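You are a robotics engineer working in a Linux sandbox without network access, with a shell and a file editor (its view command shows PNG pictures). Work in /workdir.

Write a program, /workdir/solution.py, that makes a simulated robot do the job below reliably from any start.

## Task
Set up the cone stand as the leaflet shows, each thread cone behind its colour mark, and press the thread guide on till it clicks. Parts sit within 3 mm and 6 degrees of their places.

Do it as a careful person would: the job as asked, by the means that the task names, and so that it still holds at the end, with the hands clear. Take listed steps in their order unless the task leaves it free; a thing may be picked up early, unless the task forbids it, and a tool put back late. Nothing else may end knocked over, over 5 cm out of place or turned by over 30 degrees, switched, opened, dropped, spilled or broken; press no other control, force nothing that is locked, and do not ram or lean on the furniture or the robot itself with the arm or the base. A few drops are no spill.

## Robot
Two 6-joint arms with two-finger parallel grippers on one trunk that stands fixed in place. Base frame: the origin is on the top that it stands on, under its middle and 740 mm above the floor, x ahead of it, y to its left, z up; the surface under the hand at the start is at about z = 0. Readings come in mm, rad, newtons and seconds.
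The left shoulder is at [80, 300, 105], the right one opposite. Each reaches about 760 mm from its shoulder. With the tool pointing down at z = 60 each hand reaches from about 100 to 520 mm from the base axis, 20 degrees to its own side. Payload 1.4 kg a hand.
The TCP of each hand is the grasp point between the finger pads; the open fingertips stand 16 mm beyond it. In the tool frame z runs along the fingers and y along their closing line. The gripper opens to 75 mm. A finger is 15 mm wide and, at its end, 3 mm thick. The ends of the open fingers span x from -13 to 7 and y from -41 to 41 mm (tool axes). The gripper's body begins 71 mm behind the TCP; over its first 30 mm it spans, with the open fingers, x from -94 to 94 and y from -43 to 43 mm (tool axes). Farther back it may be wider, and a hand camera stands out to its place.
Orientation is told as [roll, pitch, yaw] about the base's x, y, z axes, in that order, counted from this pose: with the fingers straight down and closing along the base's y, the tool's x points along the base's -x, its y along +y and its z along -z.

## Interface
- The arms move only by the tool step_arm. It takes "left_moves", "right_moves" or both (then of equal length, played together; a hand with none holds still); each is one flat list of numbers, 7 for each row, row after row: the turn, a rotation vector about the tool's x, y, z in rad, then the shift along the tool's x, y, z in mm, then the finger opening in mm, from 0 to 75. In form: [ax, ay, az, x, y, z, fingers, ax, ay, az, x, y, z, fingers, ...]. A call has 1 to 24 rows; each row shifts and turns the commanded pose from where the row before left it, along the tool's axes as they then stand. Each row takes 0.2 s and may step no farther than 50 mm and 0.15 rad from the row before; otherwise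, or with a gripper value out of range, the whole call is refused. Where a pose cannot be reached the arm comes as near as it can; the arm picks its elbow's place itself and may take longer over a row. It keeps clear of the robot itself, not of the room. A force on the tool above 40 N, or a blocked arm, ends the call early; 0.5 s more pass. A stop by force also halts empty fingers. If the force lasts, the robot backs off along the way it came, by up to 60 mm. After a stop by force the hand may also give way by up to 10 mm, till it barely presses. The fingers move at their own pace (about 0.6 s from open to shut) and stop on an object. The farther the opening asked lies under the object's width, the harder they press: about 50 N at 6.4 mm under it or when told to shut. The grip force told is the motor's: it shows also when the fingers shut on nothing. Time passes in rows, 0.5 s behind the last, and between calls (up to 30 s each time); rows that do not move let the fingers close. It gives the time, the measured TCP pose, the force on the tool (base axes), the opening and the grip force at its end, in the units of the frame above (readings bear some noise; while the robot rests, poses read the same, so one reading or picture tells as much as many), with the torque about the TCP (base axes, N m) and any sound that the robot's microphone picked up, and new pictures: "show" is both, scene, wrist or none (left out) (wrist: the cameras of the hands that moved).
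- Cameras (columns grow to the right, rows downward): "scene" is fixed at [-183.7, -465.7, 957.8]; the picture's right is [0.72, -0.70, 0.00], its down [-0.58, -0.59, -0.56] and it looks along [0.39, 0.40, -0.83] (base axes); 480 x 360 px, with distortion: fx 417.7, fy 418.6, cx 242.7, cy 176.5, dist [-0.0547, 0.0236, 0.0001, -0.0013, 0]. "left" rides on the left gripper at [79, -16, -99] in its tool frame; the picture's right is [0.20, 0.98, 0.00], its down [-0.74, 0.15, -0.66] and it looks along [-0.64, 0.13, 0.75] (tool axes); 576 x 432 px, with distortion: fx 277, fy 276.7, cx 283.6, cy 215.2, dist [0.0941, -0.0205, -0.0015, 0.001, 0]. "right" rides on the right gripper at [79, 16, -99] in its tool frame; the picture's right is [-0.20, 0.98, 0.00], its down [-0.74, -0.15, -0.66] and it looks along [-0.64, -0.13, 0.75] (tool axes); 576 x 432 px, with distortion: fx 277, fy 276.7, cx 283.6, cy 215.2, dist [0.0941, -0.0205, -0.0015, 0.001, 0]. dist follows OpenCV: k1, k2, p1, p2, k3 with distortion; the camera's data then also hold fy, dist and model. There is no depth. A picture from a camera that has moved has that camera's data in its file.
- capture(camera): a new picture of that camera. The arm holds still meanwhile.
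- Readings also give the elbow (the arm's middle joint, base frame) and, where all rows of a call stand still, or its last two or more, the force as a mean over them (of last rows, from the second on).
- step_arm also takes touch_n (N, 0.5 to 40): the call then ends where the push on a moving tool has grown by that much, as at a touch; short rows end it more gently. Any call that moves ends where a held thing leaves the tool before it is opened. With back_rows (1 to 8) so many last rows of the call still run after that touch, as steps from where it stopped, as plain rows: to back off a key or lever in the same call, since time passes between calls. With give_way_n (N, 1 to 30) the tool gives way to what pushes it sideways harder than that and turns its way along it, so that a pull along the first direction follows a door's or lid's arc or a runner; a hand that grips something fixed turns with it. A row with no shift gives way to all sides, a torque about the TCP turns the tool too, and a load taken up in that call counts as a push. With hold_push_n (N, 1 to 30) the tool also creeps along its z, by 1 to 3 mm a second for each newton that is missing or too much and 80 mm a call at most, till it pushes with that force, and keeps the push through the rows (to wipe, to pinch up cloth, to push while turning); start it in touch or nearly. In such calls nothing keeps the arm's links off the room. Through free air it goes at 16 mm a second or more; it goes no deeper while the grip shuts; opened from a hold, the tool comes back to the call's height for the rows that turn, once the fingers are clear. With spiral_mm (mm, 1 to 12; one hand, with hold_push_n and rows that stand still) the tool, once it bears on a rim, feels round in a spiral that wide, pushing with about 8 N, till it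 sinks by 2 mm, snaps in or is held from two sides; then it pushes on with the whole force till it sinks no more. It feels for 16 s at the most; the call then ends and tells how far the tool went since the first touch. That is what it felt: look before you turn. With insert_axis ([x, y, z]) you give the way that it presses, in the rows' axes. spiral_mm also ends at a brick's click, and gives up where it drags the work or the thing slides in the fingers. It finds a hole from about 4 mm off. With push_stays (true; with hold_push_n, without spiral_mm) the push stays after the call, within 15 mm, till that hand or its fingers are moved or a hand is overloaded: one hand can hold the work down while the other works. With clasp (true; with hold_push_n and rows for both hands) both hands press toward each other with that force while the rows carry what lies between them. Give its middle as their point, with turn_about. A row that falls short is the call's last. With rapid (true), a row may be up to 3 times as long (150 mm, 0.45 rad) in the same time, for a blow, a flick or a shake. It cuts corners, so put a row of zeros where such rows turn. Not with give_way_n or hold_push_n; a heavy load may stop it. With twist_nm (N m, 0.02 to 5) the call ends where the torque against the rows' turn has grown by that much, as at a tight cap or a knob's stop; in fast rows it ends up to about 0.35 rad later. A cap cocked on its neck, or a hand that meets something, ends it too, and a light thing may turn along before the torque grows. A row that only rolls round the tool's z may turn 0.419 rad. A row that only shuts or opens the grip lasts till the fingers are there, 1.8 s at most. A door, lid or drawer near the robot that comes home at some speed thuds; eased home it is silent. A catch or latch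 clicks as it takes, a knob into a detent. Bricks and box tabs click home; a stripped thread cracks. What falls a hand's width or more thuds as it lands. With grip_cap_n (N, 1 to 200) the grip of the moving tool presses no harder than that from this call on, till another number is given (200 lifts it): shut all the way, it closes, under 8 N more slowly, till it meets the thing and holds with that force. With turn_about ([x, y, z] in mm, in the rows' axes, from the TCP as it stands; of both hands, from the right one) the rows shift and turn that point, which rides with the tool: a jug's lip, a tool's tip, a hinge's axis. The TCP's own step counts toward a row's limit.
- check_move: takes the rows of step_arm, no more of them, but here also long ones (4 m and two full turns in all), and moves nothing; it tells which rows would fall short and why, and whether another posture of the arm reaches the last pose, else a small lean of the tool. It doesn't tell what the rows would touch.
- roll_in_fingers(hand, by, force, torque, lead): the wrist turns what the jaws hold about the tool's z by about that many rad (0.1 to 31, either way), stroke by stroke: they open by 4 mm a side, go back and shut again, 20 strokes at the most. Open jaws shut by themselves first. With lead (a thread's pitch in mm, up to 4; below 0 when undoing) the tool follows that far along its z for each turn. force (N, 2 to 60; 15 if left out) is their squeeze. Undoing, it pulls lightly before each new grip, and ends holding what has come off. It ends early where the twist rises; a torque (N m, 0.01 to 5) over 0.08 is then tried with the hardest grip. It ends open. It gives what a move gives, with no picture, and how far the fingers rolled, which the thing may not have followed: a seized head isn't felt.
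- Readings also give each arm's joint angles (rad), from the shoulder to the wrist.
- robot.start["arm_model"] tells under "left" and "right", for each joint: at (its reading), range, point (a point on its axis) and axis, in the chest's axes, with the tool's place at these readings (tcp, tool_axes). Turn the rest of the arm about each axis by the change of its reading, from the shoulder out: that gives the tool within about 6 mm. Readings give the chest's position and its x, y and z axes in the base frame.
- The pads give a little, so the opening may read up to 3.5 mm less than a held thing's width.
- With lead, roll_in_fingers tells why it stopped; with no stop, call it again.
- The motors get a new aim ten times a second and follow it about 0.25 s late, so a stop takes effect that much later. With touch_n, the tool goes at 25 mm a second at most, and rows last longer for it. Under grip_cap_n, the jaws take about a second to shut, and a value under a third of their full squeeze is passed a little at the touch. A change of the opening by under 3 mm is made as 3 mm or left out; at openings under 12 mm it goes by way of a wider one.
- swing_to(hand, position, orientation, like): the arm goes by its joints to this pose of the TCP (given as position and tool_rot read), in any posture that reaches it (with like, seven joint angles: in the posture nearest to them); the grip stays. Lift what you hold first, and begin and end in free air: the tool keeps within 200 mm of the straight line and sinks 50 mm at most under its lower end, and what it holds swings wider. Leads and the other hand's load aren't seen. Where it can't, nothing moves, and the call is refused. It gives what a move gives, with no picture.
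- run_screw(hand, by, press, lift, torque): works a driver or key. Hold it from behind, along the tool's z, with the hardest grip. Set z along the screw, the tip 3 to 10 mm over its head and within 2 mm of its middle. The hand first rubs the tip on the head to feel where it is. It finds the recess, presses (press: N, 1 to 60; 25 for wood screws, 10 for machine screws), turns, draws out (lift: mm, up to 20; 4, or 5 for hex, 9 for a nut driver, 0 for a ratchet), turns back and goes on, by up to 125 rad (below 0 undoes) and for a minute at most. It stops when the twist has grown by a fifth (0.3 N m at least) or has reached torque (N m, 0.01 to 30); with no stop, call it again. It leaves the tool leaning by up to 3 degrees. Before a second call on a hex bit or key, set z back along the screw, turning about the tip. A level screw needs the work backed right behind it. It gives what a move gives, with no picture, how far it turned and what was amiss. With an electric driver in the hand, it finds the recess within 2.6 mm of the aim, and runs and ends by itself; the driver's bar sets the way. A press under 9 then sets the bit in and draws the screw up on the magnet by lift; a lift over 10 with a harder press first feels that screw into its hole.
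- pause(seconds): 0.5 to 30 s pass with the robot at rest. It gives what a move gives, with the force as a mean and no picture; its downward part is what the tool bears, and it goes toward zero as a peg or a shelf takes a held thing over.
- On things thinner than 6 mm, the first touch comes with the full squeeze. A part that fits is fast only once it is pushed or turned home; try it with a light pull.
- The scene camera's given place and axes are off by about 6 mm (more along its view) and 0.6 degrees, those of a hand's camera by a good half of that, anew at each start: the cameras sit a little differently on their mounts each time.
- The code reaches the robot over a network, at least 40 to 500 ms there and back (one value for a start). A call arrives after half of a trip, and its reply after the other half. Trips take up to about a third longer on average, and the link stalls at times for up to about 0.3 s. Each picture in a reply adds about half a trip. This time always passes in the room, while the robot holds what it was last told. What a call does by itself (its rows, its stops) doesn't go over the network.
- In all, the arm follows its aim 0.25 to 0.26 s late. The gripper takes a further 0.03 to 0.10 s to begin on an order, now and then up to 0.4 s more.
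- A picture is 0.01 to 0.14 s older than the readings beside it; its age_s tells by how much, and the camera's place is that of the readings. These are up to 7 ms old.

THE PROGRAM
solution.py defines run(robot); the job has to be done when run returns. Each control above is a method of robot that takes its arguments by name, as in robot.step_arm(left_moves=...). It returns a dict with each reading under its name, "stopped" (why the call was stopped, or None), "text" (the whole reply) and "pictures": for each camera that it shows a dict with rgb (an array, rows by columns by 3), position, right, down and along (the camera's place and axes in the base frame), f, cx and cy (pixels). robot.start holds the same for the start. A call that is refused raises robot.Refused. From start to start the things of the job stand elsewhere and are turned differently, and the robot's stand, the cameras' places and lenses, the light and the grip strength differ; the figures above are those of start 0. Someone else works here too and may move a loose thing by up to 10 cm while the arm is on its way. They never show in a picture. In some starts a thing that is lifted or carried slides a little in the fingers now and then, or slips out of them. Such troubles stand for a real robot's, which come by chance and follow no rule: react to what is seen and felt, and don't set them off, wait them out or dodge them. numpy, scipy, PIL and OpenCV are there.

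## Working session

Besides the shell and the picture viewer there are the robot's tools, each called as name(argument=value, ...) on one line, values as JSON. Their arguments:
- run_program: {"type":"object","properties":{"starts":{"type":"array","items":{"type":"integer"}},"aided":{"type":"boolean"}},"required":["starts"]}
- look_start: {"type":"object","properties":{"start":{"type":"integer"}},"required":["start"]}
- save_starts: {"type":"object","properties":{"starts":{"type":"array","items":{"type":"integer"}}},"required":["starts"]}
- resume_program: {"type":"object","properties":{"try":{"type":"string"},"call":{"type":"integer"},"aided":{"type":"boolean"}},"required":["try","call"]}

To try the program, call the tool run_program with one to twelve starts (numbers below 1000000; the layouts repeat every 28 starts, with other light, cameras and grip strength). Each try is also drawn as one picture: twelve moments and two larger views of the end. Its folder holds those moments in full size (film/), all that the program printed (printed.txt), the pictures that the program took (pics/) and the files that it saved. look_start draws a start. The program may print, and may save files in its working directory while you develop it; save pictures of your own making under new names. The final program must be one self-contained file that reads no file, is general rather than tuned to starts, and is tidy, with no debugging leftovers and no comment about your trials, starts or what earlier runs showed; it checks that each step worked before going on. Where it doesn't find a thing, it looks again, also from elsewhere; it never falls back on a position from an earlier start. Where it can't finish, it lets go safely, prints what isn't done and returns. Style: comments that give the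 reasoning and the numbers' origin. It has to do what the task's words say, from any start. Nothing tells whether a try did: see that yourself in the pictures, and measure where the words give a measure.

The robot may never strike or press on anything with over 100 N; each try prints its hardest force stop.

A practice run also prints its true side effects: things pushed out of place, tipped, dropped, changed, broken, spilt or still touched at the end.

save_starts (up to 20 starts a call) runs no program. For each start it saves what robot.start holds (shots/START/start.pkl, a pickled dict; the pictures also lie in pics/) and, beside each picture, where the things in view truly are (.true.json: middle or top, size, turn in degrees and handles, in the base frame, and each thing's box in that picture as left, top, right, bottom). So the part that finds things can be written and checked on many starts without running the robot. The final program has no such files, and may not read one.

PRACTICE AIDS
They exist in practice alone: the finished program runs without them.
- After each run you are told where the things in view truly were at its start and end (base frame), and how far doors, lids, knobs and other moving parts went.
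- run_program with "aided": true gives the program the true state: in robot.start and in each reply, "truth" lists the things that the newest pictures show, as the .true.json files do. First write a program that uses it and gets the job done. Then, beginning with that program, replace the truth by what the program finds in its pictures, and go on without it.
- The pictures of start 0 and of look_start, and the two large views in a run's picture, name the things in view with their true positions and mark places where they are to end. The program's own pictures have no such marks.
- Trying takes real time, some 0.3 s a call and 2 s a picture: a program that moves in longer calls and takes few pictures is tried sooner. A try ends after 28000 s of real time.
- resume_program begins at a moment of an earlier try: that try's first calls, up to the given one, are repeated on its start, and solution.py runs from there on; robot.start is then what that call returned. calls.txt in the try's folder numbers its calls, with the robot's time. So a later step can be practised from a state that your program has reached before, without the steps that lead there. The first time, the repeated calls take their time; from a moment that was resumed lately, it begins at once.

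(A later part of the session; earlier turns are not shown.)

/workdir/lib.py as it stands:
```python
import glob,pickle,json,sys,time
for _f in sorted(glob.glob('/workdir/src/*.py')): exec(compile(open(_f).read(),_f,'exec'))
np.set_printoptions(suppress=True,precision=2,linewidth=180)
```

```bash
cd /workdir; ls runs | tail -30; cat dg.sh lg.sh; ./dg.sh 033 | cut -c1-200 | head -120
```

```text
029_start0
030_start0
030_start2
030_start3
030_start4
031_start198
031_start199
031_start201
031_start202
031_start203
031_start205
031_start206
031_start207
031_start209
031_start210
031_start212
031_start213
032_start199
033_start224
033_start226
033_start228
033_start230
033_start232
033_start235
033_start236
033_start239
033_start242
033_start243
033_start244
033_start247
#!/bin/bash
for r in runs/$1_*; do echo "--- $r"; grep '^!!\|^real\|limit\|GONE\|NOT\|Error\|NO ROUTE\|DRILL\|DROP\|GIVEN\|RELAY' $r/dev.log | cut -c1-130 | uniq -c | sed 's/^ *1 //; s/Setback: //; s/; the comm.*//' | grep -v ' drill$'; done
#!/bin/bash
# lg.sh RUN FROM TO : log lines between two call numbers
awk -v a=$2 -v b=${3:-99999} '{if(match($0,/#[0-9]+/)) n=substr($0,RSTART+1,RLENGTH-1)+0} n>=a&&n<=b' runs/$1*/dev.log | grep -v '^    \|^  File' | sed 's/  */ /g;s/\[ /[/g;s/; the commanded pose.*//' | cut -c1-${W:-170}
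--- runs/033_start224
  NOT ENTERED
!! #130 the felt pad is far off its line
!! #143 the felt pad is not where it was
== #161 465s felt pad [160. 350.  12.] -> [54.  0. 12.] left cost 6.0 tilt 5 RELAY [443. 330.  19.] 0.4s
      4   NOT ENTERED
!! #714 the thread guide does not go on
      3   NOT ENTERED
!! #762 the thread guide does not go on
      3   NOT ENTERED
!! #805 the thread guide does not go on
!! #819 the thread guide is not where it was
!! #899 Done.
real 2266 s cpu 128 s calls 899
--- runs/033_start226
!! #525 the mast sticks on its way down
!! #546 the mast sticks on its way down
!! #639 Done.
real 1763 s cpu 98 s calls 639
--- runs/033_start228
!! #627 Done.
real 1677 s cpu 95 s calls 627
--- runs/033_start230
== #531 1348s thread guide [ 353. -188.   10.] -> [  0.   0. 190.] right cost 8.2 tilt 0 RELAY [118.  86.  20.] 2.0s
!! #622 Done.
real 1797 s cpu 101 s calls 622
--- runs/033_start232
      3   NOT ENTERED
!! #624 the thread guide does not go on
      2   NOT ENTERED
!! #676 the thread guide is not where it was
  GONE thread guide [ 271. -102.  226.] thread guide [ 270.  -103.3  224.9] y103.7 l0.7 s0.23 n15
== #713 1545s thread guide [ 247. -134.   15.] -> [  0.   0. 190.] right cost 24.6 tilt 52 RELAY [ 444. -354.   27.] 4.2s
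!! #717 the thread guide is not where it was
!! #757 the thread guide is not where it was
!! #886 no thread guide is to be seen that can be brought to its place
== #965 2364s thread guide [300. -56.  32.] -> [  0.   0. 190.] left cost 46.3 tilt 10 RELAY [111.  91.  31.] 4.7s
!! #972 the thread guide is not where it was
== #992 2450s thread guide [302. -48.  39.] -> [  0.   0. 190.] left cost 48.5 tilt 10 RELAY [439.  61.  31.] 5.0s
== #1018 2515s thread guide [439.  60.  27.] -> [  0.   0. 190.] left cost 34.4 tilt 34 RELAY [435.  33.  30.] 5.6s
== #1042 2568s thread guide [441.  29.  27.] -> [  0.   0. 190.] left cost 34.4 tilt 34 RELAY [435.  33.  30.] 5.8s
== #1063 2614s thread guide [439.  31.  27.] -> [  0.   0. 190.] left cost 34.4 tilt 32 RELAY [434.  33.  30.] 7.7s
== #1085 2665s thread guide [438.  32.  27.] -> [  0.   0. 190.] left cost 34.4 tilt 33 RELAY [433.  35.  30.] 5.4s
== #1107 2713s thread guide [437.  31.  27.] -> [  0.   0. 190.] left cost 34.4 tilt 34 RELAY [432.  33.  30.] 5.6s
== #1129 2759s thread guide [438.  30.  27.] -> [  0.   0. 190.] right cost 13.6 tilt 41 RELAY [110.  76.  19.] 5.8s
!! #1165 the fingers met something before the thread guide
!! #1281 Done.
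real 3391 s cpu 352 s calls 1281
--- runs/033_start235
== #551 1248s thread guide [ 336. -135.   14.] -> [  0.   0. 190.] right cost 16.1 tilt 1 RELAY [ 432. -304.   20.] 1.8s
!! #649 Done.
real 1748 s cpu 110 s calls 649
--- runs/033_start236
!! #296 the cone holder is not where it was
  GONE cone holder [444.  -0.   4.] cone holder [439.6  -3.1   7. ] y2.3 l17.1 s0.13 n13
== #566 1307s thread guide [ 409. -212.   10.] -> [  0.   0. 190.] right cost 3.6 tilt 7 RELAY [151.  24.  31.] 1.7s
== #593 1372s thread guide [109. -61.  -1.] -> [  0.   0. 190.] right cost 3.5 tilt 4 RELAY [153.  23.  32.] 2.3s
!! #675 Done.
real 1782 s cpu 106 s calls 675
--- runs/033_start239
== #213 528s cone holder [361. 140.   6.] -> [132.   0.  20.] left cost 3.5 tilt 1 RELAY [140.  -1.  31.] 0.6s
!! #629 Done.
real 1627 s cpu 100 s calls 629
--- runs/033_start242
!! #312 the cone holder is not where it was
  GONE cone holder [420. 189.   6.] cone holder [427.3 187.3   5.9] y0.0 l21.4 s0.10 n6
!! #612 Done.
real 1629 s cpu 98 s calls 612
--- runs/033_start243
!! #308 the cone holder is not where it was
  GONE cone holder [439. 305.   3.] cone holder [436.  304.4  -0.5] y1.0 l10.3 s0.19 n11
!! #644 Done.
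real 1645 s cpu 103 s calls 644
--- runs/033_start244
!! #596 Done.
real 1518 s cpu 101 s calls 596
--- runs/033_start247
!! #580 the right arm stopped in row 22 (right hand): the held thing left the tool
== #594 1263s thread guide [ 233. -355.   14.] -> [  0.   0. 190.] right cost 10.0 tilt 22 RELAY [118.  56.  20.] 1.8s
!! #598 the thread guide is not where it was
  GONE thread guide [ 233. -355.   14.] thread guide [ 223.6 -358.4   -6.9] y-79.8 l16.4 s0.22 n67
== #611 1312s thread guide [ 242. -107.    3.] -> [  0.   0. 190.] right cost 6.2 tilt 10 RELAY [127. 110.  31.] 0.7s
!! #637 the thread guide is not where it was
  GONE thread guide [107. 150.   1.] thread guide [106.6 139.9   0.1] y61.5 l11.5 s0.25 n80
== #661 1437s thread guide [105. 141.   0.] -> [  0.   0. 190.] left cost 4.1 tilt 16 RELAY [344. 319.  31.] 0.8s
!! #758 Done.
real 1938 s cpu 122 s calls 758
```

```bash
cd /workdir; cat devhooks.py | head -150; W=200 ./lg.sh 033_start224 600 900
```

```text
def _cal(r,t,self,view,landmark,seen):
    if _CFG.get('cal') or self.cuts: L('cal #%d %s'%(_R[0].n,view.arm.side[0]),brief(seen),'-> cost %.0f'%self.cost,self.cuts or '',where(landmark.place).round(1),'%.1fs'%t)
    self.n=getattr(self,'n',0)+1;_CFG['calinfo']='%d sightings cost %.0f'%(self.n,self.cost)
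after(Calibration,'add',_cal)
after(Eyes,'sight',lambda r,t,self,view,kind,*a:None if r or kind.round else L('no sight #%d'%_R[0].n,kind.name,'%.1fs'%t))
after(Scene,'way',lambda r,t,self,arm,goal:L('  way',arm.side,'none' if r is None else len(r),'%.1fs'%t) if r is None or t>4 else None)
after(Eyes,'survey',lambda r,t,self:L('survey #%d'%_R[0].n,_CFG['calinfo'],'mounts',*['%.2f'%a.mount_support for a in self.scene.arms],*[a.errors[:6]/DEG for a in self.scene.arms]))
def _stock(r,t,self,views,*a):
    L('stock #%d %d views %.0fs missing'%(_R[0].n,len(views),t),[k.name for k in r])
    L('   ','; '.join('%s %s l%.0f'%(t.kind.name.replace('thread ','').replace('cone h','h').replace('felt ',''),apply(t.place,t.kind.middle).round().astype(int),lean_of(t.place)/DEG)+(' s%.2f'%t.support if t.support else '') for t in self.scene.things if t.seat is None))
after(Eyes,'take_stock',_stock)
after(Eyes,'confirm',lambda r,t,self,views,thing:None if r else L('  GONE',thing.kind.name,where(thing.place).round(),brief(_LAST[0][1][0])))
_measure=Eyes.measure;_LAST=[None]
def measure(self,views,thing,with_stand=False):
    self.scene.update();before=[t.place for t in [self.scene.stand]*with_stand+[thing]];tag='';_LAST[0]=None;_LAST[1:]=[]
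    try: r=_measure(self,views,thing,with_stand);_LAST[0]=r.made;return r
    except Trouble: tag=' FAIL';raise
    finally:
        vs,out,others=_LAST[0];out=[out[0]]*with_stand+[out[-1]];tag+=' SLIPFIT'*(len(_LAST)>2)
        L('  see #%d v%d'%(_R[0].n,len(views)),' | '.join('%s d%s %.1fdeg s%.2f n%d'%(t.kind.name.split()[-1],(where(t.place)-where(b)).round(1),norm(step_between(b,t.place)[:3])/DEG,t.support,t.count) for t,b in zip(out,before)),
          'rel %s %s'%((lambda d:(where(d).round(1),(d[:2,2]/DEG).round(1)))(inverse(out[0].place)@out[1].place)) if len(out)==2 else 'at %s'%where(out[0].place).round(1),tag)
        if _CFG.get('draw'): show(out[-1])
Eyes.measure=measure
_fit2=fit
def fit(views,things,others=(),*a,**k):
    out=_fit2(views,things,others,*a,**k);_LAST[0]=out[0].made;_LAST[1:]=_LAST[1:3]+[1];return out
after(Job,'set_down',lambda r,t,self,arm,tool:L('  set down #%d'%_R[0].n,where(tool).round()))
def _tilt(tool): return np.degrees(np.arccos(-tool[2,2]))
after(Job,'choose',lambda r,t,self,things:None if not things else L('  NO ROUTE',[x.kind.name for x in things][:3]) if r is None else L('== #%d %.0fs'%(_R[0].n,max(a.reply['clock'] for a in self.arms)),r[0].kind.name,where(r[0].place).round(),'->',where(r[1].offset),r[2].arm.side,'cost %.1f'%r[2].cost,'tilt %.0f'%_tilt(r[2].take),'' if r[2].last else 'RELAY %s'%where(r[2].give).round(),'%.1fs'%t))
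after(Arm,'approach',lambda r,t,self,goal,*a:L('  appr #%d short %.1f'%(_R[0].n,r),'miss',(where(self.tool)-where(goal)).round(1),(step_between(goal,self.tool)[:3]/DEG).round(1),'F',self.reply[self.side+'_force']))
after(Arm,'sink',lambda r,t,self,depth,*a,**k:L('  sink #%d ahead %.1f of %.1f'%(_R[0].n,r,depth),'F',self.reply[self.side+'_force']))
after(Arm,'fingers',lambda r,t,self,o,**k:L('  grip #%d'%_R[0].n,self.width,self.reply[self.side+'_gripper_force']) if k else None)
after(Job,'post_watcher',lambda r,t,self,*a:L('  watcher',r,'%.1fs'%t))
after(Job,'enter',lambda r,t,self,*a:None if r else L('  NOT ENTERED'))
after(Eyes,'fills',lambda r,t,self,views,thing:None if r else L('  NOT FILLED',thing.kind.name))
after(Arm,'press',lambda r,t,self,*a:L('  press #%d'%_R[0].n,self.heard))
def print(*a,**k):
    import builtins
    if 'file' in k: return builtins.print(*a,**k)
    if _LOG[0]: L('!! #%d'%_R[0].n,*a)
    if not isinstance(_R[0],Replayer) and a[0]!='Setback:': builtins.print(*a)
def _kinds(job): return {k.name:k for k in [PAD,HOLDER,MAST,GUIDE,TRAY,CONE_TRAY,REST,LEAFLET,*CONES.values(),base(job.colours)]}
def snapshot(job):
    sc=job.scene
    d=dict(start={k:v for k,v in _CFG['start'].items() if k!='pictures'},colours=job.colours,walls=sc.walls,setbacks=sc.setbacks,floor=sc.floor,mit=sc.mast_in_tray,things=[(t.kind.name,t.place,t.seat) for t in sc.things],
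      arms=[dict({k:getattr(a,k) for k in('errors','mount','given_mount','mount_support','opening','reading','width','reply')},load=sc.things.index(a.load) if a.load else None,grip=a.grip and a.grip.__dict__) for a in job.arms])
    for a in d['arms']: a['reply']={k:v for k,v in a['reply'].items() if k!='pictures'}
    _os.makedirs('snap',exist_ok=True);_pk.dump(d,open('snap/%d.pkl'%_R[0].n,'wb'))
def restore(robot,path):
    d=_pk.load(open(path,'rb'));_CFG['start']=d['start'];real=robot.start;mm=Eyes.measure_mount;Eyes.measure_mount=lambda *a:None
    robot.start=dict(d['start'],pictures={s:dict(position=(0,0,0),right=X,down=Y,along=UP) for s in('left','right')});job=Job(robot);robot.start=real;Eyes.measure_mount=mm
    sc=job.scene;job.colours=d['colours'];sc.walls=d['walls'];sc.floor=d['floor'];sc.setbacks=d.get('setbacks',[]);sc.mast_in_tray=d.get('mit',any(n=='mast' and s is None and lean_of(p)<.05 and p[2,3]<14 for n,p,s in d['things']));K=_kinds(job)
    for n,p,s in d['things']: t=Thing(K[n],p);t.seat=s;sc.things.append(t)
    sc.stand=[t for t in sc.things if t.kind.name=='base'][0]
    for a,x in zip(job.arms,d['arms']):
        a.__dict__.update(x);a.load=None if x['load'] is None else sc.things[x['load']]
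        if x['grip']: a.grip=Grip.__new__(Grip);a.grip.__dict__.update(x['grip'])
    return job
_advance=Job.advance
class Enough(BaseException): pass
def advance(self):
    if not isinstance(_R[0],Replayer): snapshot(self)
    _CFG['count']=_CFG.get('count',0)+1
    if _CFG['count']>_CFG.get('limit',999): raise Enough
    _advance(self)
Job.advance=advance
_regain=Job.regain
def regain(self):
    if _CFG.pop('fresh',0): return
    _CFG['troubles']=_CFG.get('troubles',0)+1
    if _CFG['troubles']>_CFG.get('most',6): raise Enough
    _regain(self)
Job.regain=regain
_press=Job.press_guide
def press_guide(self):
    if not isinstance(_R[0],Replayer): snapshot(self)
    _press(self)
Job.press_guide=press_guide
def devrun(robot):
    global Job
    _CFG['start']=robot.start;J=Job
    try:
        if _CFG.get('resume'):
            import glob as _g
            run_,n=_CFG['resume'];job=restore(robot,_g.glob('/workdir/runs/%s*/snap/%d.pkl'%(run_,n))[0]);robot.n=n
            _CFG['fresh']=1;exec(_CFG.get('code',''),dict(globals(),job=job,robot=robot));Job=lambda r:job
        _run(robot)
    except Enough: L('limit reached')
    finally: Job=J
def dump_measure(self,views,things):
    sc=self.scene;sc.update();_os.makedirs(_CFG.get('mdir','meas'),exist_ok=True)
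    d=dict(n=_R[0].n,colours=_CFG['job'].colours,views=[dict({k:v for k,v in v.__dict__.items() if k not in('arm','rgb','free')},side=v.arm.side,free=cv2.imencode('.png',v.free)[1]) for v in views],
      things=[(t.kind.name,t.place,t.seat) for t in sc.things],asked=[sc.things.index(t) for t in things],setbacks=[],
      arms=[dict({k:getattr(a,k) for k in('errors','mount','given_mount','mount_support','opening','reading','width')},reply={},load=sc.things.index(a.load) if a.load else None,grip=a.grip and a.grip.__dict__) for a in sc.arms],walls=sc.walls,floor=sc.floor,start={k:v for k,v in _CFG['start'].items() if k!='pictures'})
    _pk.dump(d,open('%s/%03d.pkl'%(_CFG.get('mdir','meas'),_R[0].n),'wb'))
_m2=Eyes.measure
def measure2(self,views,thing,with_stand=False):
    if not _CFG.get('nodump'): dump_measure(self,views,[self.scene.stand]*with_stand+[thing])
    return _m2(self,views,thing,with_stand)
Eyes.measure=measure2
after(Eyes,'picture',lambda r,t,*a:setattr(r,'n',_R[0].n))
after(Job,'__init__',lambda r,t,self,robot:_CFG.update(job=self))
# ---- recovery drills (practice only): a shortened job in which parts are let go on the way
def drill(job):
    cfg=_CFG['drill'];rs=np.random.default_rng(int(abs(_CFG['start']['left_position'][2])*1000+abs(_CFG['start']['right_position'][0])*10))
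    k=0
    while True:
        try: _os.makedirs('/tmp/drill_%s/%d'%(cfg['id'],k));break
        except FileExistsError: k+=1
    plan=cfg['plans'][k%len(cfg['plans'])];L('DRILL',k,plan);keep=[SPINDLES[i] for i in plan.get('spindles',[int(rs.integers(4))])]+[0];todo=list(plan.get('drop',[]));skip=set()
    def open_seats():
        on_pad,on_mast=PLATE_TOP+8,PLATE_TOP+MAST_LENGTH-GUIDE.depth
        steps=[[(PAD,u,PLATE_TOP) for u in SPINDLES],[(HOLDER,u,on_pad) for u in SPINDLES],[(CONES[c],u,on_pad) for c,u in zip(job.colours,SPINDLES)],[(MAST,0,PLATE_TOP)],[(GUIDE,0,on_mast)]]
        job.scene.update()
        for step in steps:
            e=[Seat(kind,job.scene.stand,pose((u,0,z))) for kind,u,z in step if u in keep and kind not in skip and not any(t.seat is not None and abs(t.seat[0,3]-u)<1 for t in job.scene.of(kind))]
            if e: return e
        return []
    job.open_seats=open_seats;go=job.go;choose=job.choose;tries={}
    def go2(arm,tool):
        name=arm.load and arm.load.kind.name.split()[-1]
        if name in todo:
            todo.remove(name);job.eyes.park(job.scene.other(arm));path=job.scene.way(arm,arm.angles_for(tool))
            if path is not None:
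                arm.follow(path[:max(2,int(len(path)*rs.uniform(.3,.9)))]);job.scene.update();L('DROP',name,'at',apply(arm.load.place,arm.load.kind.middle).round())
                o=arm.opening;arm.fingers(arm.width+(22 if name=='pad' else 16));arm.fingers(arm.opening);arm.fingers(o);raise Trouble('drill')
        go(arm,tool)
    def choose2(things):
        kinds={s.kind for s in open_seats()};whole=any(t.kind is GUIDE for t in things) and len(things)==len([t for t in job.scene.things if isinstance(t.kind,Part) and t.seat is None])
        if HOLDER in kinds and 'holder' in plan.get('drop',[]) and 'holder' not in todo and HOLDER not in tries:
            odd=[t for t in job.scene.of(HOLDER) if t.seat is None and (lean_of(t.place)>45*DEG or t is job.eyes.__dict__.get('odd'))]
            if odd: job.eyes.odd=odd[0];things=[t for t in things if t is odd[0]]
        r=choose(things)
        if whole and r is None:
            kind=open_seats()[0].kind;tries[kind]=tries.get(kind,0)+1
            if tries[kind]>1 and kind not in (MAST,GUIDE): L('GIVEN UP',kind.name);skip.add(kind);return choose(things)
            if tries[kind]>1: L('GIVEN UP',kind.name);raise Enough
        return r
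    job.go=go2;job.choose=choose2;exec(plan.get('code',''),dict(globals(),job=job))
after(Job,'__init__',lambda r,t,self,robot:drill(self) if _CFG.get('drill') else None)
def _truth(r,t,self,views,*a):
    if _CFG.get('drill'): L('    truth:','; '.join('%s %s l%s'%(x['name'].replace('thread ','').replace('cone h','h').replace('felt ',''),np.round(x.get('centre',[0])).astype(int),x.get('tilt')) for x in _ALL.values() if 'shirt' not in x['name'] and 'board' not in x['name']));_ALL.clear()
_ALL={}
after(Eyes,'take_stock',_truth)
after(Eyes,'picture',lambda r,t,*a:_ALL.update({(x['name'],*(np.round(np.array(x.get('centre',[0]))/8) if 'pad' in x['name'] or 'holder' in x['name'] else ())):x for x in _TRUTH}))
after(Job,'get_clear',lambda *a:_ALL.clear())
 see #604 v2 base d[-0.7 -0.5 -0. ] 0.1deg s0.89 n413 | cone d[0.1 -0.1 0.1] 0.2deg s0.78 n122 rel [133.1 2. 107.7] [-0.6 0.3] 
 appr #606 short 0.0 miss [-0.1 0.2 -0.1] [-0.1 -0.1 -0.1] F [0.9, -0.2, -0.2]
 see #608 v2 base d[-0.1 0.1 0.2] 0.0deg s0.89 n420 | cone d[-0.1 -0. 0.1] 0.0deg s0.75 n116 rel [132.1 -0.3 97. ] [-0. -0.] 
 appr #611 short 0.0 miss [-0.2 -0.3 -0.5] [-0. -0. -0.1] F [-0.1, -0.2, -1.2]
 sink #612 ahead 0.6 of 16.5 F [2.0, -0.4, 0.5]
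 see #614 v2 base d[0.3 -0. -0.2] 0.1deg s0.88 n439 | cone d[-0.1 -0.1 0.1] 0.1deg s0.73 n107 rel [131.6 -0.6 70.7] [-0.1 0.1] 
 sink #615 ahead 1.6 of 53.7 F [1.3, -0.2, 1.9]
 see #619 v2 base d[-0.4 -0. -0.4] 0.1deg s0.89 n472 | cone d[0.4 1.7 -0.2] 0.2deg s0.94 n147 rel [130.3 0.6 20. ] [-0. -0.2] 
== #619 1432s mast [313. 196. 7.] -> [0. 0. 12.] right cost 1.3 tilt 50 0.1s
 see #626 v1 mast d[-1.6 0.4 0.6] 0.2deg s0.85 n63 at [311. 196.7 8. ] 
 appr #630 short 0.0 miss [0.3 0.5 0.2] [-0.2 0.1 -0.1] F [-2.1, -2.1, -0.1]
 grip #631 7.4 41.6
 grip #632 7.4 41.8
 watcher True 0.2s
 see #640 v2 base d[1.4 1.9 0.6] 0.3deg s0.87 n318 | mast d[0.1 -1.7 -0.4] 0.3deg s0.88 n122 rel [2.2 0.5 61. ] [-0.6 -0.7] 
 appr #642 short 0.0 miss [0.1 -0.1 0.8] [-0.2 -0.2 -0.1] F [1.0, -0.5, 0.4]
 watcher True 0.2s
 see #647 v3 base d[-0.8 -0. 0.1] 0.2deg s0.86 n614 | mast d[-0. -0.3 -0.3] 0.2deg s0.88 n165 rel [-1.5 1.5 53.6] [0.3 -0.1] 
 appr #651 short 0.0 miss [-0.2 0.3 -0.1] [-0.2 -0.2 0.2] F [0.4, 0.2, -1.1]
 sink #652 ahead 0.5 of 16.9 F [-0.4, -1.0, -0.5]
 see #654 v2 base d[0.1 0. -0.2] 0.1deg s0.85 n353 | mast d[-0. -1.5 -0. ] 0.4deg s0.90 n88 rel [0.3 -0.4 26.9] [-0.2 -0. ] 
 sink #655 ahead 2.1 of 17.9 F [-0.1, 0.4, 3.2]
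 see #659 v2 base d[1. -0.7 -0.3] 0.2deg s0.87 n364 | mast d[0.9 -0.5 -0.7] 0.3deg s0.89 n119 rel [-0.1 -0.1 11.6] [0.2 -0. ] 
== #659 1521s thread guide [278. -13. 8.] -> [0. 0. 190.] left cost 0.8 tilt 32 0.2s
 see #664 v1 guide d[0.6 1. 0.4] 0.3deg s0.80 n71 at [278.4 -12.4 8.6] 
 appr #668 short 0.0 miss [0.2 0.6 0.3] [0.2 0.1 -0.1] F [-0.4, 1.3, 0.9]
 grip #669 3.5 50.2
 grip #670 3.5 49.8
 see #672 v1 guide d[-0.7 2.3 3.7] 4.3deg s0.77 n76 at [277.6 -8.2 37.4] 
 watcher False 0.6s
 see #675 v1 base d[0.7 -1.5 0.2] 0.4deg s0.86 n80 | guide d[0.1 -0.1 0. ] 0.6deg s0.80 n79 rel [-2.8 -1.9 235.1] [-0.3 -0.7] 
 appr #681 short 0.0 miss [0.2 0.7 -0.1] [-0. 0. 0.1] F [-0.5, -0.4, -1.1]
 see #682 v1 base d[-0.4 0.4 0.4] 0.2deg s0.88 n96 | guide d[0.1 -0.2 -0.2] 0.4deg s0.78 n77 rel [-0.2 1.5 219.6] [0.1 -0.4] 
 appr #684 short 0.0 miss [-0.3 0.1 0.9] [-0.1 -0.1 -0.2] F [0.6, -0.8, 0.7]
 sink #685 ahead 18.1 of 17.9 F [-0.1, 0.0, 5.7]
 see #686 v1 base d[-1.1 -0.4 -1.4] 0.6deg s0.89 n90 | guide d[-0.2 0.1 0.2] 0.7deg s0.80 n78 rel [3.8 1.5 211.9] [-3.9 -0.8] 
 NOT ENTERED
 see #688 v1 base d[-0.6 -0.5 0.8] 0.4deg s0.92 n102 | guide d[0. 0.3 0.2] 0.7deg s0.79 n78 rel [-0.2 1.6 214.4] [-0.2 -0. ] 
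 see #690 v1 base d[0.3 -0.2 -0.3] 0.1deg s0.88 n82 | guide d[-0.1 0.3 0.2] 0.4deg s0.85 n84 rel [-0.9 -0.4 234.3] [0.1 0.5] 
 appr #692 short 0.0 miss [0.3 -0.3 -0. ] [0.1 -0.2 0. ] F [0.0, -3.2, 2.2]
 see #693 v1 base d[0.8 0.5 0.4] 0.1deg s0.88 n92 | guide d[-0.1 0. 0.1] 0.5deg s0.80 n79 rel [0.6 0.1 219.5] [-0.2 0.4] 
 appr #697 short 0.0 miss [-0. 0.1 1.2] [0.2 -0.3 -0.1] F [-1.7, 2.4, -2.8]
 sink #698 ahead 18.6 of 18.2 F [-0.6, 0.4, 5.9]
 see #699 v1 base d[0.1 -0. -1.5] 0.6deg s0.87 n86 | guide d[-0.3 0.5 0.4] 1.0deg s0.80 n80 rel [4.3 2.2 212.5] [-3.2 -0.9] 
 NOT ENTERED
 see #701 v1 base d[0.2 0.7 1.1] 0.3deg s0.92 n103 | guide d[-0.1 0.2 0.2] 0.2deg s0.81 n81 rel [-0.6 0.9 211.8] [0.9 0.3] 
 see #703 v1 base d[-0.9 -0.7 0.7] 0.3deg s0.88 n89 | guide d[-0. -0.3 -0.2] 0.3deg s0.83 n83 rel [-1.3 1.3 229.3] [0.4 0.9] 
 appr #705 short 0.0 miss [-0.3 -0.5 -0.5] [-0.1 0. -0.1] F [0.5, -1.8, 1.4]
 see #706 v1 base d[0.9 0.4 0.1] 0.1deg s0.88 n92 | guide d[-0.1 -0.1 0. ] 0.3deg s0.80 n80 rel [0.5 -0.4 219.8] [0.1 0.4] 
 appr #711 short 0.0 miss [0.2 -0.3 0.6] [-0.3 -0.3 0. ] F [-0.6, 0.1, -0.4]
 sink #712 ahead 18.0 of 17.6 F [0.1, 0.5, 7.4]
 see #713 v1 base d[-0.4 -0.1 -1.5] 0.6deg s0.85 n86 | guide d[-0.4 0.6 0.4] 0.9deg s0.82 n84 rel [3. 1.9 212.1] [-2.9 -1.2] 
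 NOT ENTERED
!! #714 Setback: the thread guide does not go on
 see #718 v1 guide d[-0.2 0.3 0.3] 0.2deg s0.80 n82 at [178.9 -67.7 231.5] 
 watcher False 0.6s
 see #720 v1 base d[-0.2 -0.8 0.6] 0.5deg s0.85 n82 | guide d[-0.1 0.1 0.1] 0.2deg s0.78 n80 rel [-0.5 1.4 231. ] [0.7 0.4] 
 appr #727 short 0.0 miss [0.4 -0. -1.3] [-0.1 0.2 -0.1] F [-0.4, 2.7, -1.5]
 see #728 v1 base d[0.6 0.7 0.2] 0.2deg s0.87 n90 | guide d[0.1 -0.4 -0.3] 0.1deg s0.81 n83 rel [0.3 0.6 218.7] [0.3 0.1] 
 appr #731 short 0.0 miss [-0.1 -0.4 1.4] [-0.3 -0.4 0.1] F [-0.9, 0.6, -0.8]
 sink #732 ahead 19.2 of 18.4 F [1.0, -1.0, 7.1]
 see #733 v1 base d[-0.5 -0.1 -1.3] 0.5deg s0.87 n84 | guide d[-0.3 0.4 0.3] 0.6deg s0.81 n83 rel [3.1 2.3 212.6] [-3.4 -1.5] 
 NOT ENTERED
 see #735 v1 base d[-0.1 0.2 1.4] 0.5deg s0.92 n101 | guide d[-0. -0.1 0. ] 0.3deg s0.80 n82 rel [-1.1 2. 212.3] [-0.1 -0.2] 
 see #737 v1 base d[-0.5 -0.4 0. ] 0.0deg s0.86 n85 | guide d[-0. 0.1 -0. ] 0.5deg s0.81 n83 rel [-0.6 0.7 231. ] [0.6 0.6] 
 appr #739 short 0.0 miss [-0.5 -0.6 0.5] [0.3 0.1 -0.1] F [-0.3, 0.5, -1.3]
 see #740 v1 base d[1.2 0.3 -0. ] 0.1deg s0.86 n91 | guide d[-0.1 -0.1 -0. ] 0.5deg s0.82 n84 rel [0.6 -0.9 220.6] [-0.1 0.8] 
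 appr #744 short 0.0 miss [0.2 -0.2 1.4] [-0.2 -0.1 0.1] F [0.1, 0.1, 0.8]
 sink #745 ahead 19.0 of 18.4 F [0.5, 0.1, 6.3]
 see #746 v1 base d[-0.1 0.3 -1.2] 0.8deg s0.84 n85 | guide d[-0.2 0.5 0.3] 0.3deg s0.80 n82 rel [3.9 1.9 212.5] [-3.6 -2. ] 
 NOT ENTERED
 see #748 v1 base d[0.3 -0.3 0.7] 0.3deg s0.87 n100 | guide d[-0.1 0.1 0. ] 0.1deg s0.78 n80 rel [0. 0.8 212.1] [0.3 -0.9] 
 see #750 v1 base d[0.3 -0.4 0.4] 0.6deg s0.88 n86 | guide d[0.1 -0.5 -0.3] 0.3deg s0.81 n83 rel [-1.4 0.1 229.5] [0.7 1.6] 
 appr #752 short 0.0 miss [-0.4 0.6 0.2] [-0.3 0.2 -0.1] F [1.1, -4.0, 2.7]
 see #753 v1 base d[-1.4 0.1 0.1] 0.0deg s0.87 n93 | guide d[-0. -0.2 -0.1] 0.6deg s0.80 n82 rel [-1. 1.6 219.8] [0.4 0.3] 
 appr #759 short 0.0 miss [-0.1 -0.2 1.1] [-0.2 -0.1 0.1] F [-1.4, 3.2, -2.6]
 sink #760 ahead 18.6 of 18.1 F [0.4, 0.3, 6.9]
 see #761 v1 base d[1. 0.7 -1.3] 0.7deg s0.87 n87 | guide d[0. 0.2 0.1] 0.4deg s0.80 n82 rel [4.8 1.2 212.3] [-3.9 -1.9] 
 NOT ENTERED
!! #762 Setback: the thread guide does not go on
 see #766 v1 guide d[-0.1 0.2 0.1] 0.2deg s0.78 n80 at [179.3 -67.4 227.4] 
 watcher False 0.7s
 see #768 v1 base d[0.5 -1. 1. ] 0.7deg s0.87 n82 | guide d[0.1 -0.2 -0.1] 0.3deg s0.81 n83 rel [-0.2 0.6 229.7] [0. 0.6] 
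 appr #770 short 0.0 miss [0.7 -0.3 -0.5] [0.2 0.3 -0. ] F [0.6, -1.3, 1.0]
 see #771 v1 base d[-1.2 0.3 0.5] 0.1deg s0.88 n92 | guide d[-0. -0.2 -0.2] 0.8deg s0.79 n81 rel [0.2 2.6 219.3] [1. 0.6] 
 appr #773 short 0.0 miss [-0. -0.2 1.1] [-0.3 -0.2 -0.2] F [0.3, -0.7, 1.5]
 sink #774 ahead 18.7 of 18.1 F [-0.1, 0.0, 5.7]
 see #775 v1 base d[-0.2 -0.1 -1.3] 0.5deg s0.90 n87 | guide d[-0. 0.1 0.1] 0.6deg s0.79 n81 rel [3.3 1.1 212.3] [-4. -1.7] 
 NOT ENTERED
 see #777 v1 base d[-0.2 -0.4 0.6] 0.3deg s0.93 n99 | guide d[-0.1 0.1 0.1] 0.4deg s0.75 n77 rel [-1. 0.7 213.9] [-0.5 -0.3] 
 see #779 v1 base d[0.3 0.1 0.2] 0.2deg s0.86 n76 | guide d[0.1 0.1 0. ] 0.6deg s0.77 n79 rel [0.3 0.1 232.2] [0.1 -0.2] 
 appr #783 short 0.0 miss [0.4 -0.1 0.3] [-0.3 0. 0.1] F [-0.3, -0.5, 1.3]
 see #784 v1 base d[0.8 0.9 -0. ] 0.2deg s0.88 n91 | guide d[0.1 -0.1 0. ] 0.5deg s0.79 n81 rel [0.5 0.2 220.4] [-0.3 -0.6] 
 appr #789 short 0.0 miss [0. 0.2 1.3] [-0. -0.3 0.1] F [0.2, -0.4, 1.8]
 sink #790 ahead 19.1 of 18.3 F [-1.2, 0.9, 6.2]
 see #791 v1 base d[-0.2 0.2 -1.2] 0.8deg s0.85 n85 | guide d[-0.1 -0. 0. ] 0.4deg s0.80 n82 rel [4. 1. 212.3] [-3.7 -1.3] 
 NOT ENTERED
 see #793 v1 base d[0.6 -0.2 0.7] 0.3deg s0.87 n95 | guide d[-0.1 0. -0. ] 0.3deg s0.78 n80 rel [-0.1 -0.2 211.9] [-0.1 -0. ] 
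 see #795 v1 base d[-0.5 -0.3 0.8] 0.6deg s0.90 n95 | guide d[0.2 -0.5 -0.3] 0.2deg s0.79 n81 rel [-2. 1.2 226.7] [1.2 0.7] 
 appr #798 short 0.0 miss [-0.8 0.2 -0.5] [0.4 -0.1 -0.2] F [-1.4, 3.5, -3.7]
 see #799 v1 base d[0.6 0.2 0.1] 0.2deg s0.91 n93 | guide d[-0.2 0.2 0.1] 0.6deg s0.79 n81 rel [-0.7 -0.8 219.7] [0.3 0.8] 
 appr #802 short 0.0 miss [0.1 -0.3 1. ] [-0.2 -0. 0.3] F [0.2, -0.7, 0.2]
 sink #803 ahead 19.2 of 18.0 F [1.0, 0.5, 4.9]
 see #804 v1 base d[-2. -0.1 -1.2] 0.6deg s0.93 n89 | guide d[0.2 0.1 0.1] 0.6deg s0.78 n80 rel [3.3 3.6 212.2] [-4. -2.6] 
 NOT ENTERED
!! #805 Setback: the thread guide does not go on
 see #809 v1 guide d[0. -0.1 -0.1] 0.2deg s0.79 n81 at [180.4 -69.6 231.6] 
 appr #813 short 0.0 miss [-1.4 -0.2 -2.9] [0. -0.1 0. ] F [0.7, -0.8, 0.7]
 sink #815 ahead 24.8 of 15.1 F [-1.7, 4.1, 6.7]
 set down #818 [348. -82. 28.]
 see #819 v1 guide d[-0.5 -0.4 -3.1] 2.8deg s0.47 n43 at [351.1 -62.9 1.8] FAIL
!! #819 Setback: the thread guide is not where it was
stock #839 6 views 1s missing []
== #839 1811s thread guide [351. -66. 1.] -> [0. 0. 190.] right cost 0.6 tilt 32 0.1s
 see #842 v1 guide d[-1.6 -1.2 0. ] 2.7deg s0.73 n66 at [349.7 -67.3 1.1] 
 appr #846 short 0.0 miss [-0.3 -0.3 -1.1] [-0.1 0.3 0. ] F [-1.6, -0.8, 0.7]
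 grip #847 3.9 50.5
 grip #848 3.9 49.8
 see #850 v1 guide d[0.4 1.6 -1.6] 3.1deg s0.82 n76 at [349. -65.7 34.9] 
 watcher True 0.4s
 see #855 v2 base d[2.2 0.6 0.2] 0.5deg s0.86 n304 | guide d[0.1 0.1 0.1] 0.8deg s0.72 n106 rel [1.6 -0.3 234.3] [0.1 -0.5] 
 appr #857 short 0.0 miss [-0. -0.1 -0.3] [0. 0.1 0.1] F [0.3, 1.1, 0.0]
 see #859 v2 base d[0.6 0.1 -0.1] 0.1deg s0.86 n311 | guide d[-0.1 -0.4 0.1] 0.2deg s0.69 n107 rel [0.1 -0.5 221.1] [-0.2 -0.1] 
 appr #861 short 0.0 miss [0.1 -0.4 0.1] [0. 0. 0.2] F [0.5, 1.8, 1.4]
 sink #862 ahead -0.4 of 17.1 F [1.1, 1.3, 2.0]
 see #864 v2 base d[-0.3 -0.2 0.1] 0.1deg s0.88 n322 | guide d[-0.1 0. 0. ] 0.5deg s0.74 n125 rel [-0.5 0.1 193.9] [0.3 0.2] 
 sink #865 ahead 3.6 of 6.9 F [-0.9, 2.5, 4.2]
 see #869 v2 base d[-0.3 0.1 0.4] 0.1deg s0.88 n299 | guide d[0.2 -0.1 1.2] 2.0deg s0.80 n147 rel [0.1 0.2 190.8] [0. 1.9] 
 see #874 v1 guide d[0.7 -0.5 1.1] 2.9deg s0.75 n87 at [178.2 -69.4 191.7] 
 appr #879 short 0.0 miss [-0.6 -0.2 -0. ] [-0.2 -0.2 0. ] F [2.1, 0.6, 1.8]
 sink #881 ahead 0.0 of 16.0 F [0.0, -0.4, 0.6]
 #890 r 3r [180.9 -68.3 228.8] F [0.9, 1.7, 23.2] w 0.0 37.9 heard: snap
 press #892 snap
!! #899 Done.
real 2266 s cpu 128 s calls 899
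```

```bash
cd /workdir; W=200 ./lg.sh 033_start232 560 760; cat ovm.py; cat ml.py
```

```text
 appr #560 short 0.0 miss [-0.4 -0.7 -1.4] [-0.3 0.3 -0.1] F [-1.2, -1.0, -0.4]
 grip #561 4.1 58.0
 grip #562 4.1 57.9
 see #564 v1 guide d[-0.5 -0. 1.1] 0.8deg s0.76 n66 at [422.4 -120.6 35.6] 
 watcher True 0.3s
 see #569 v2 base d[-0.6 0.8 1.6] 0.8deg s0.84 n228 | guide d[-0.1 0.4 -0. ] 2.2deg s0.75 n89 rel [1.5 3.7 231.6] [2.2 1.1] 
 see #572 v2 base d[0.3 0. 0.3] 0.1deg s0.87 n243 | guide d[-0.1 -0.6 0.4] 1.9deg s0.77 n99 rel [0.8 -1. 233.4] [-1.3 0.2] 
 appr #574 short 0.0 miss [0.1 -0.7 0.8] [-0.2 0. 0. ] F [0.2, 0.2, 1.8]
 see #576 v2 base d[0.7 -0.7 -0.3] 0.1deg s0.87 n245 | guide d[-0. -0.1 0.1] 0.1deg s0.80 n102 rel [0.5 0.4 221.8] [-0. 0.2] 
 appr #578 short 0.0 miss [0.1 0.2 -0.9] [-0.1 0.2 -0.2] F [0.2, -0.1, -1.1]
 sink #581 ahead 21.6 of 16.1 F [1.7, 0.7, 5.3]
 see #583 v2 base d[-4. 0.9 -0.1] 0.4deg s0.78 n248 | guide d[2.6 -3.1 1.3] 3.3deg s0.43 n54 rel [0.5 23.7 192.1] [0.2 -7.9] SLIPFIT
 NOT ENTERED
 see #586 v2 base d[2.6 -0.6 0.3] 1.1deg s0.87 n250 | guide d[-4.4 -2.2 4.8] 8.5deg s0.51 n72 rel [5.9 0.4 215.1] [-9.4 -1.4] SLIPFIT
 see #589 v2 base d[0.9 -1. 0.5] 0.3deg s0.88 n216 | guide d[-2.8 1.4 1.3] 4.2deg s0.57 n77 rel [-3.6 -5.6 229.9] [1.3 4.6] SLIPFIT
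 see #592 v2 base d[-0.5 0.1 0.2] 0.2deg s0.90 n222 | guide d[-1. -1.4 0.9] 1.7deg s0.52 n68 rel [1.7 -0.6 234.4] [0.2 2. ] SLIPFIT
 appr #594 short 0.0 miss [-0.1 0.7 0.8] [0.2 0.1 0. ] F [0.4, 0.6, 1.1]
 watcher True 0.2s
 see #598 v3 base d[0.6 -1.1 -0.1] 0.2deg s0.86 n297 | guide d[0.3 0.1 -0.4] 3.2deg s0.41 n95 rel [-1. 0.4 221.1] [-2.1 0.4] SLIPFIT
 appr #601 short 0.0 miss [0.4 -0.2 0. ] [-0.1 -0. -0. ] F [0.1, 0.4, 0.0]
 sink #603 ahead 8.6 of 17.0 F [-2.2, -1.2, 4.2]
 see #605 v2 base d[0.1 -2.1 -1. ] 1.2deg s0.79 n195 | guide d[-0.8 -0.5 0.7] 2.4deg s0.58 n110 rel [-3.7 -5.3 196.4] [-0.9 -1.2] SLIPFIT
 NOT ENTERED
 see #608 v2 base d[-0.9 2.1 1.2] 0.4deg s0.85 n203 | guide d[-0.4 -0.8 -0. ] 1.3deg s0.52 n99 rel [0.2 -3.6 222.8] [-1.9 1. ] SLIPFIT
 see #611 v2 base d[0.6 -0.3 -0.2] 0.1deg s0.85 n194 | guide d[-0.5 0. 0.2] 1.3deg s0.54 n102 rel [0.4 -0.6 230.1] [-0.4 1.6] SLIPFIT
 appr #613 short 0.0 miss [-0.4 0.1 -0.4] [0.1 -0. 0. ] F [0.7, 0.1, 0.0]
 watcher True 0.2s
 see #617 v3 base d[-0.1 0.2 -0.5] 0.1deg s0.83 n295 | guide d[0. -0.7 -0.4] 1.5deg s0.52 n127 rel [1.8 0.4 220.4] [0.3 1.5] SLIPFIT
 appr #620 short 0.0 miss [0.5 0. -0.2] [0.2 -0. -0. ] F [1.5, 0.9, 0.6]
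 sink #621 ahead 16.0 of 16.8 F [-0.3, -0.7, 5.1]
 see #623 v2 base d[-2.3 0.7 -0.6] 0.8deg s0.82 n231 | guide d[-0.2 -4.3 0.5] 3.6deg s0.53 n83 rel [3.1 5.2 210.5] [-0. -3.1] SLIPFIT
 NOT ENTERED
!! #624 Setback: the thread guide does not go on
 see #628 v1 guide d[-0.4 0.2 0.6] 0.5deg s0.41 n43 at [274.3 -106.2 231.4] SLIPFIT
 watcher True 0.3s
 see #635 v2 base d[2. 0.8 0.1] 1.4deg s0.90 n319 | guide d[-4.1 3.2 1.9] 3.6deg s0.52 n79 rel [-5.6 -1.8 234. ] [0.5 4.7] SLIPFIT
 see #638 v2 base d[-0.3 0.2 0.2] 0.3deg s0.90 n339 | guide d[-3.1 1.3 0.8] 4.6deg s0.43 n65 rel [-1.2 -2.7 232.8] [1.2 4.8] SLIPFIT
 see #641 v2 base d[0.3 0.1 -0.5] 0.1deg s0.91 n358 | guide d[-0.1 -0.8 -0.1] 0.8deg s0.45 n66 rel [0.7 0.5 231. ] [-0.1 0.4] SLIPFIT
 appr #644 short 0.0 miss [-0.2 0.4 -1.7] [-0.1 0.1 0.3] F [0.7, 1.3, 0.4]
 see #646 v2 base d[0.7 -0.8 -0.2] 0.1deg s0.90 n360 | guide d[1.7 -0.4 -0.3] 1.9deg s0.46 n69 rel [0.2 1.4 218.9] [-0.2 -1.5] SLIPFIT
 appr #648 short 0.0 miss [-0.1 0.4 -0.5] [-0.1 0. -0.2] F [0.5, 0.5, 1.8]
 sink #650 ahead 21.2 of 16.5 F [-0.5, 0.8, 4.8]
 see #652 v2 base d[-3. 0.9 -1.1] 1.1deg s0.82 n337 | guide d[-0.3 0.6 0.5] 0.9deg s0.44 n62 rel [-3.5 7.8 204.9] [2.7 -5.9] SLIPFIT
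 NOT ENTERED
 see #655 v2 base d[2.2 0.2 0.7] 1.7deg s0.91 n354 | guide d[-3.8 1. 1. ] 4.6deg s0.43 n67 rel [-0.3 1.4 209.8] [0.3 4. ] SLIPFIT
 see #658 v2 base d[0.7 -0.2 0.5] 0.6deg s0.90 n354 | guide d[0.6 -1.6 -0.6] 1.1deg s0.49 n74 rel [0.2 -4. 230.4] [0.2 1.4] SLIPFIT
 appr #661 short 0.0 miss [0.4 0.3 -0.4] [0. -0.1 -0.2] F [-0.7, 0.1, 0.5]
 watcher True 0.2s
 see #666 v3 base d[-0.5 -0.7 0.2] 0.0deg s0.87 n428 | guide d[-0.8 1.8 -0.2] 3.4deg s0.41 n92 rel [-2. 1.3 219.9] [0.7 3.2] SLIPFIT
 appr #669 short 0.0 miss [-0.5 0.2 0.7] [0.2 -0.1 -0.1] F [0.2, -0.4, 1.3]
 sink #671 ahead 22.0 of 17.7 F [-0.5, -0.1, 4.0]
 see #673 v2 base d[-1.8 -1.6 -0.8] 1.2deg s0.83 n204 | guide d[0. -0.9 0. ] 2.8deg s0.41 n70 rel [-5.1 4.8 204.4] [3.7 -2. ] SLIPFIT
 NOT ENTERED
 see #676 v2 base d[1.9 -0.2 1.7] 1.3deg s0.86 n219 | guide d[-1.2 1.8 -0.2] 6.5deg s0.43 n77 rel [-2.1 1.2 208. ] [-1.7 8.5] FAIL SLIPFIT
!! #676 Setback: the thread guide is not where it was
 see #680 v1 guide d[0.9 -0.1 -2.5] 8.5deg s0.45 n44 at [272. -102.6 229.5] FAIL SLIPFIT
 appr #686 short 0.0 miss [0.4 0.2 0.6] [0.4 -0.1 0. ] F [0.6, 0.4, 0.9]
 sink #687 ahead -0.1 of 18.6 F [0.0, 0.8, 0.8]
 #689 r 3r [269.6 -65.2 270. ] F [0.4, -0.7, -1.3] w 15.5 0.0 heard: thud
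 set down #690 [269. -82. 255.]
 GONE thread guide [271. -102. 226.] thread guide [270. -103.3 224.9] y103.7 l0.7 s0.23 n15
stock #713 6 views 12s missing []
== #713 1545s thread guide [247. -134. 15.] -> [0. 0. 190.] right cost 24.6 tilt 52 RELAY [444. -354. 27.] 4.2s
 see #717 v1 guide d[-2.8 3.5 2.5] 2.8deg s0.43 n46 at [244.5 -130.2 17.7] FAIL
!! #717 Setback: the thread guide is not where it was
stock #742 6 views 1s missing []
== #742 1649s thread guide [247. -133. 20.] -> [0. 0. 190.] right cost 11.8 tilt 22 0.9s
 see #745 v1 guide d[-2.4 0. 0.1] 0.3deg s0.53 n41 at [244.5 -133.5 20.4] 
 appr #753 short 0.0 miss [-0.2 0.3 1.4] [0.1 -0.1 -0. ] F [-4.8, -1.1, 8.7]
 grip #754 0.0 27.2
 grip #755 0.0 27.4
 see #757 v1 guide d[-1.5 3.4 -26.4] 6.6deg s0.63 n59 at [246.9 -134.2 18. ] FAIL SLIPFIT
!! #757 Setback: the thread guide is not where it was
import cv2,numpy as np,sys,glob
# ovm.py cols scale RUN:N[:view[:x0,y0,x1,y1]] ...
import pickle
def picfile(run,n):
    d=glob.glob('runs/%s'%run)[0];f=open(d+'/calls.pkl','rb');cs=[]
    try:
        while 1: cs.append(pickle.load(f))
    except EOFError: pass
    fs=sorted(glob.glob(d+'/pics/*.png'),key=lambda f:int(f.split('/')[-1].split('_')[0]));m={}
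    for c in ('left','right'):
        for k,f in zip([k for k,_,_,r in cs if c in r['pictures']],[f for f in fs if f.endswith(c+'.png')]): m[k]=f
    return m[max(k for k in m if k<=n)]
ims=[]
for a in sys.argv[3:]:
    p=a.split(':');f=glob.glob('runs/%s/ov/%03d_*'%(p[0],int(p[1])));v=int(p[2]) if len(p)>2 else 0
    if f: im=cv2.imread(f[0])[:,1152*v:1152*(v+1)]
    else: im=cv2.resize(cv2.imread(picfile(p[0],int(p[1])))[::-1,::-1],None,fx=2,fy=2)
    if len(p)>3: x0,y0,x1,y1=[int(float(c)*s) for c,s in zip(p[3].split(','),(1152,864,1152,864))];im=im[y0:y1,x0:x1]
    k=float(sys.argv[2])*1152/im.shape[1];im=cv2.resize(im,None,fx=k,fy=k,interpolation=cv2.INTER_AREA);cv2.putText(im,a[4:22],(4,16),0,.5,(0,255,255),1);ims.append(im)
h=max(i.shape[0] for i in ims);w=max(i.shape[1] for i in ims);c=int(sys.argv[1]);W=np.zeros((h*((len(ims)+c-1)//c),w*c,3),np.uint8)
for j,i in enumerate(ims): W[j//c*h:j//c*h+i.shape[0],j%c*w:j%c*w+i.shape[1]]=i
cv2.imwrite('v/a.png',W)
# loads saved measure calls
exec(open("/workdir/lib.py").read())
exec(open('/workdir/devtail.py').read())
_LOG[0]=sys.stdout;_CFG.update(nodump=1,dir='/workdir/v/ov')
_RP={}
def load(f):
    run=f.split('/meas')[0]
    if run not in _RP: _RP[run]=Replayer(run)
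    R=_R[0]=_RP[run];d=pickle.load(open(f,'rb'));R.n=d['n'];job=restore(R,f);views=[]
    for x in d['views']:
        v=View.__new__(View);v.__dict__.update(x);v.free=cv2.imdecode(x['free'],0);v.arm=job.arms[x['side']=='right']
        v.rgb=cv2.GaussianBlur(cv2.imread(R.file[x['n'],x['side']])[...,::-1].astype(np.float32),(0,0),.6);views.append(v)
    return job,views,[job.scene.things[k] for k in d['asked']]
def cases(pattern,test):
    for f in sorted(glob.glob('/workdir/runs/%s*/meas/*.pkl'%pattern)):
        d=pickle.load(open(f,'rb'))
        if test([d['things'][k][0] for k in d['asked']],d): yield f
def tag(f): return f.split('start')[1].replace('/meas/',':')[:-4]
```

```bash
cd /workdir; export OMP_NUM_THREADS=1; python3 ovm.py 2 1.4 033_start224:682 033_start224:686 033_start224:693 033_start224:859:0
```

```text
(no output)
```

```bash
cd /workdir; export OMP_NUM_THREADS=1; python3 ovm.py 2 0.7 033_start224:682 033_start224:686 033_start224:859:0 033_start224:859:1
```

```text
(no output)
```

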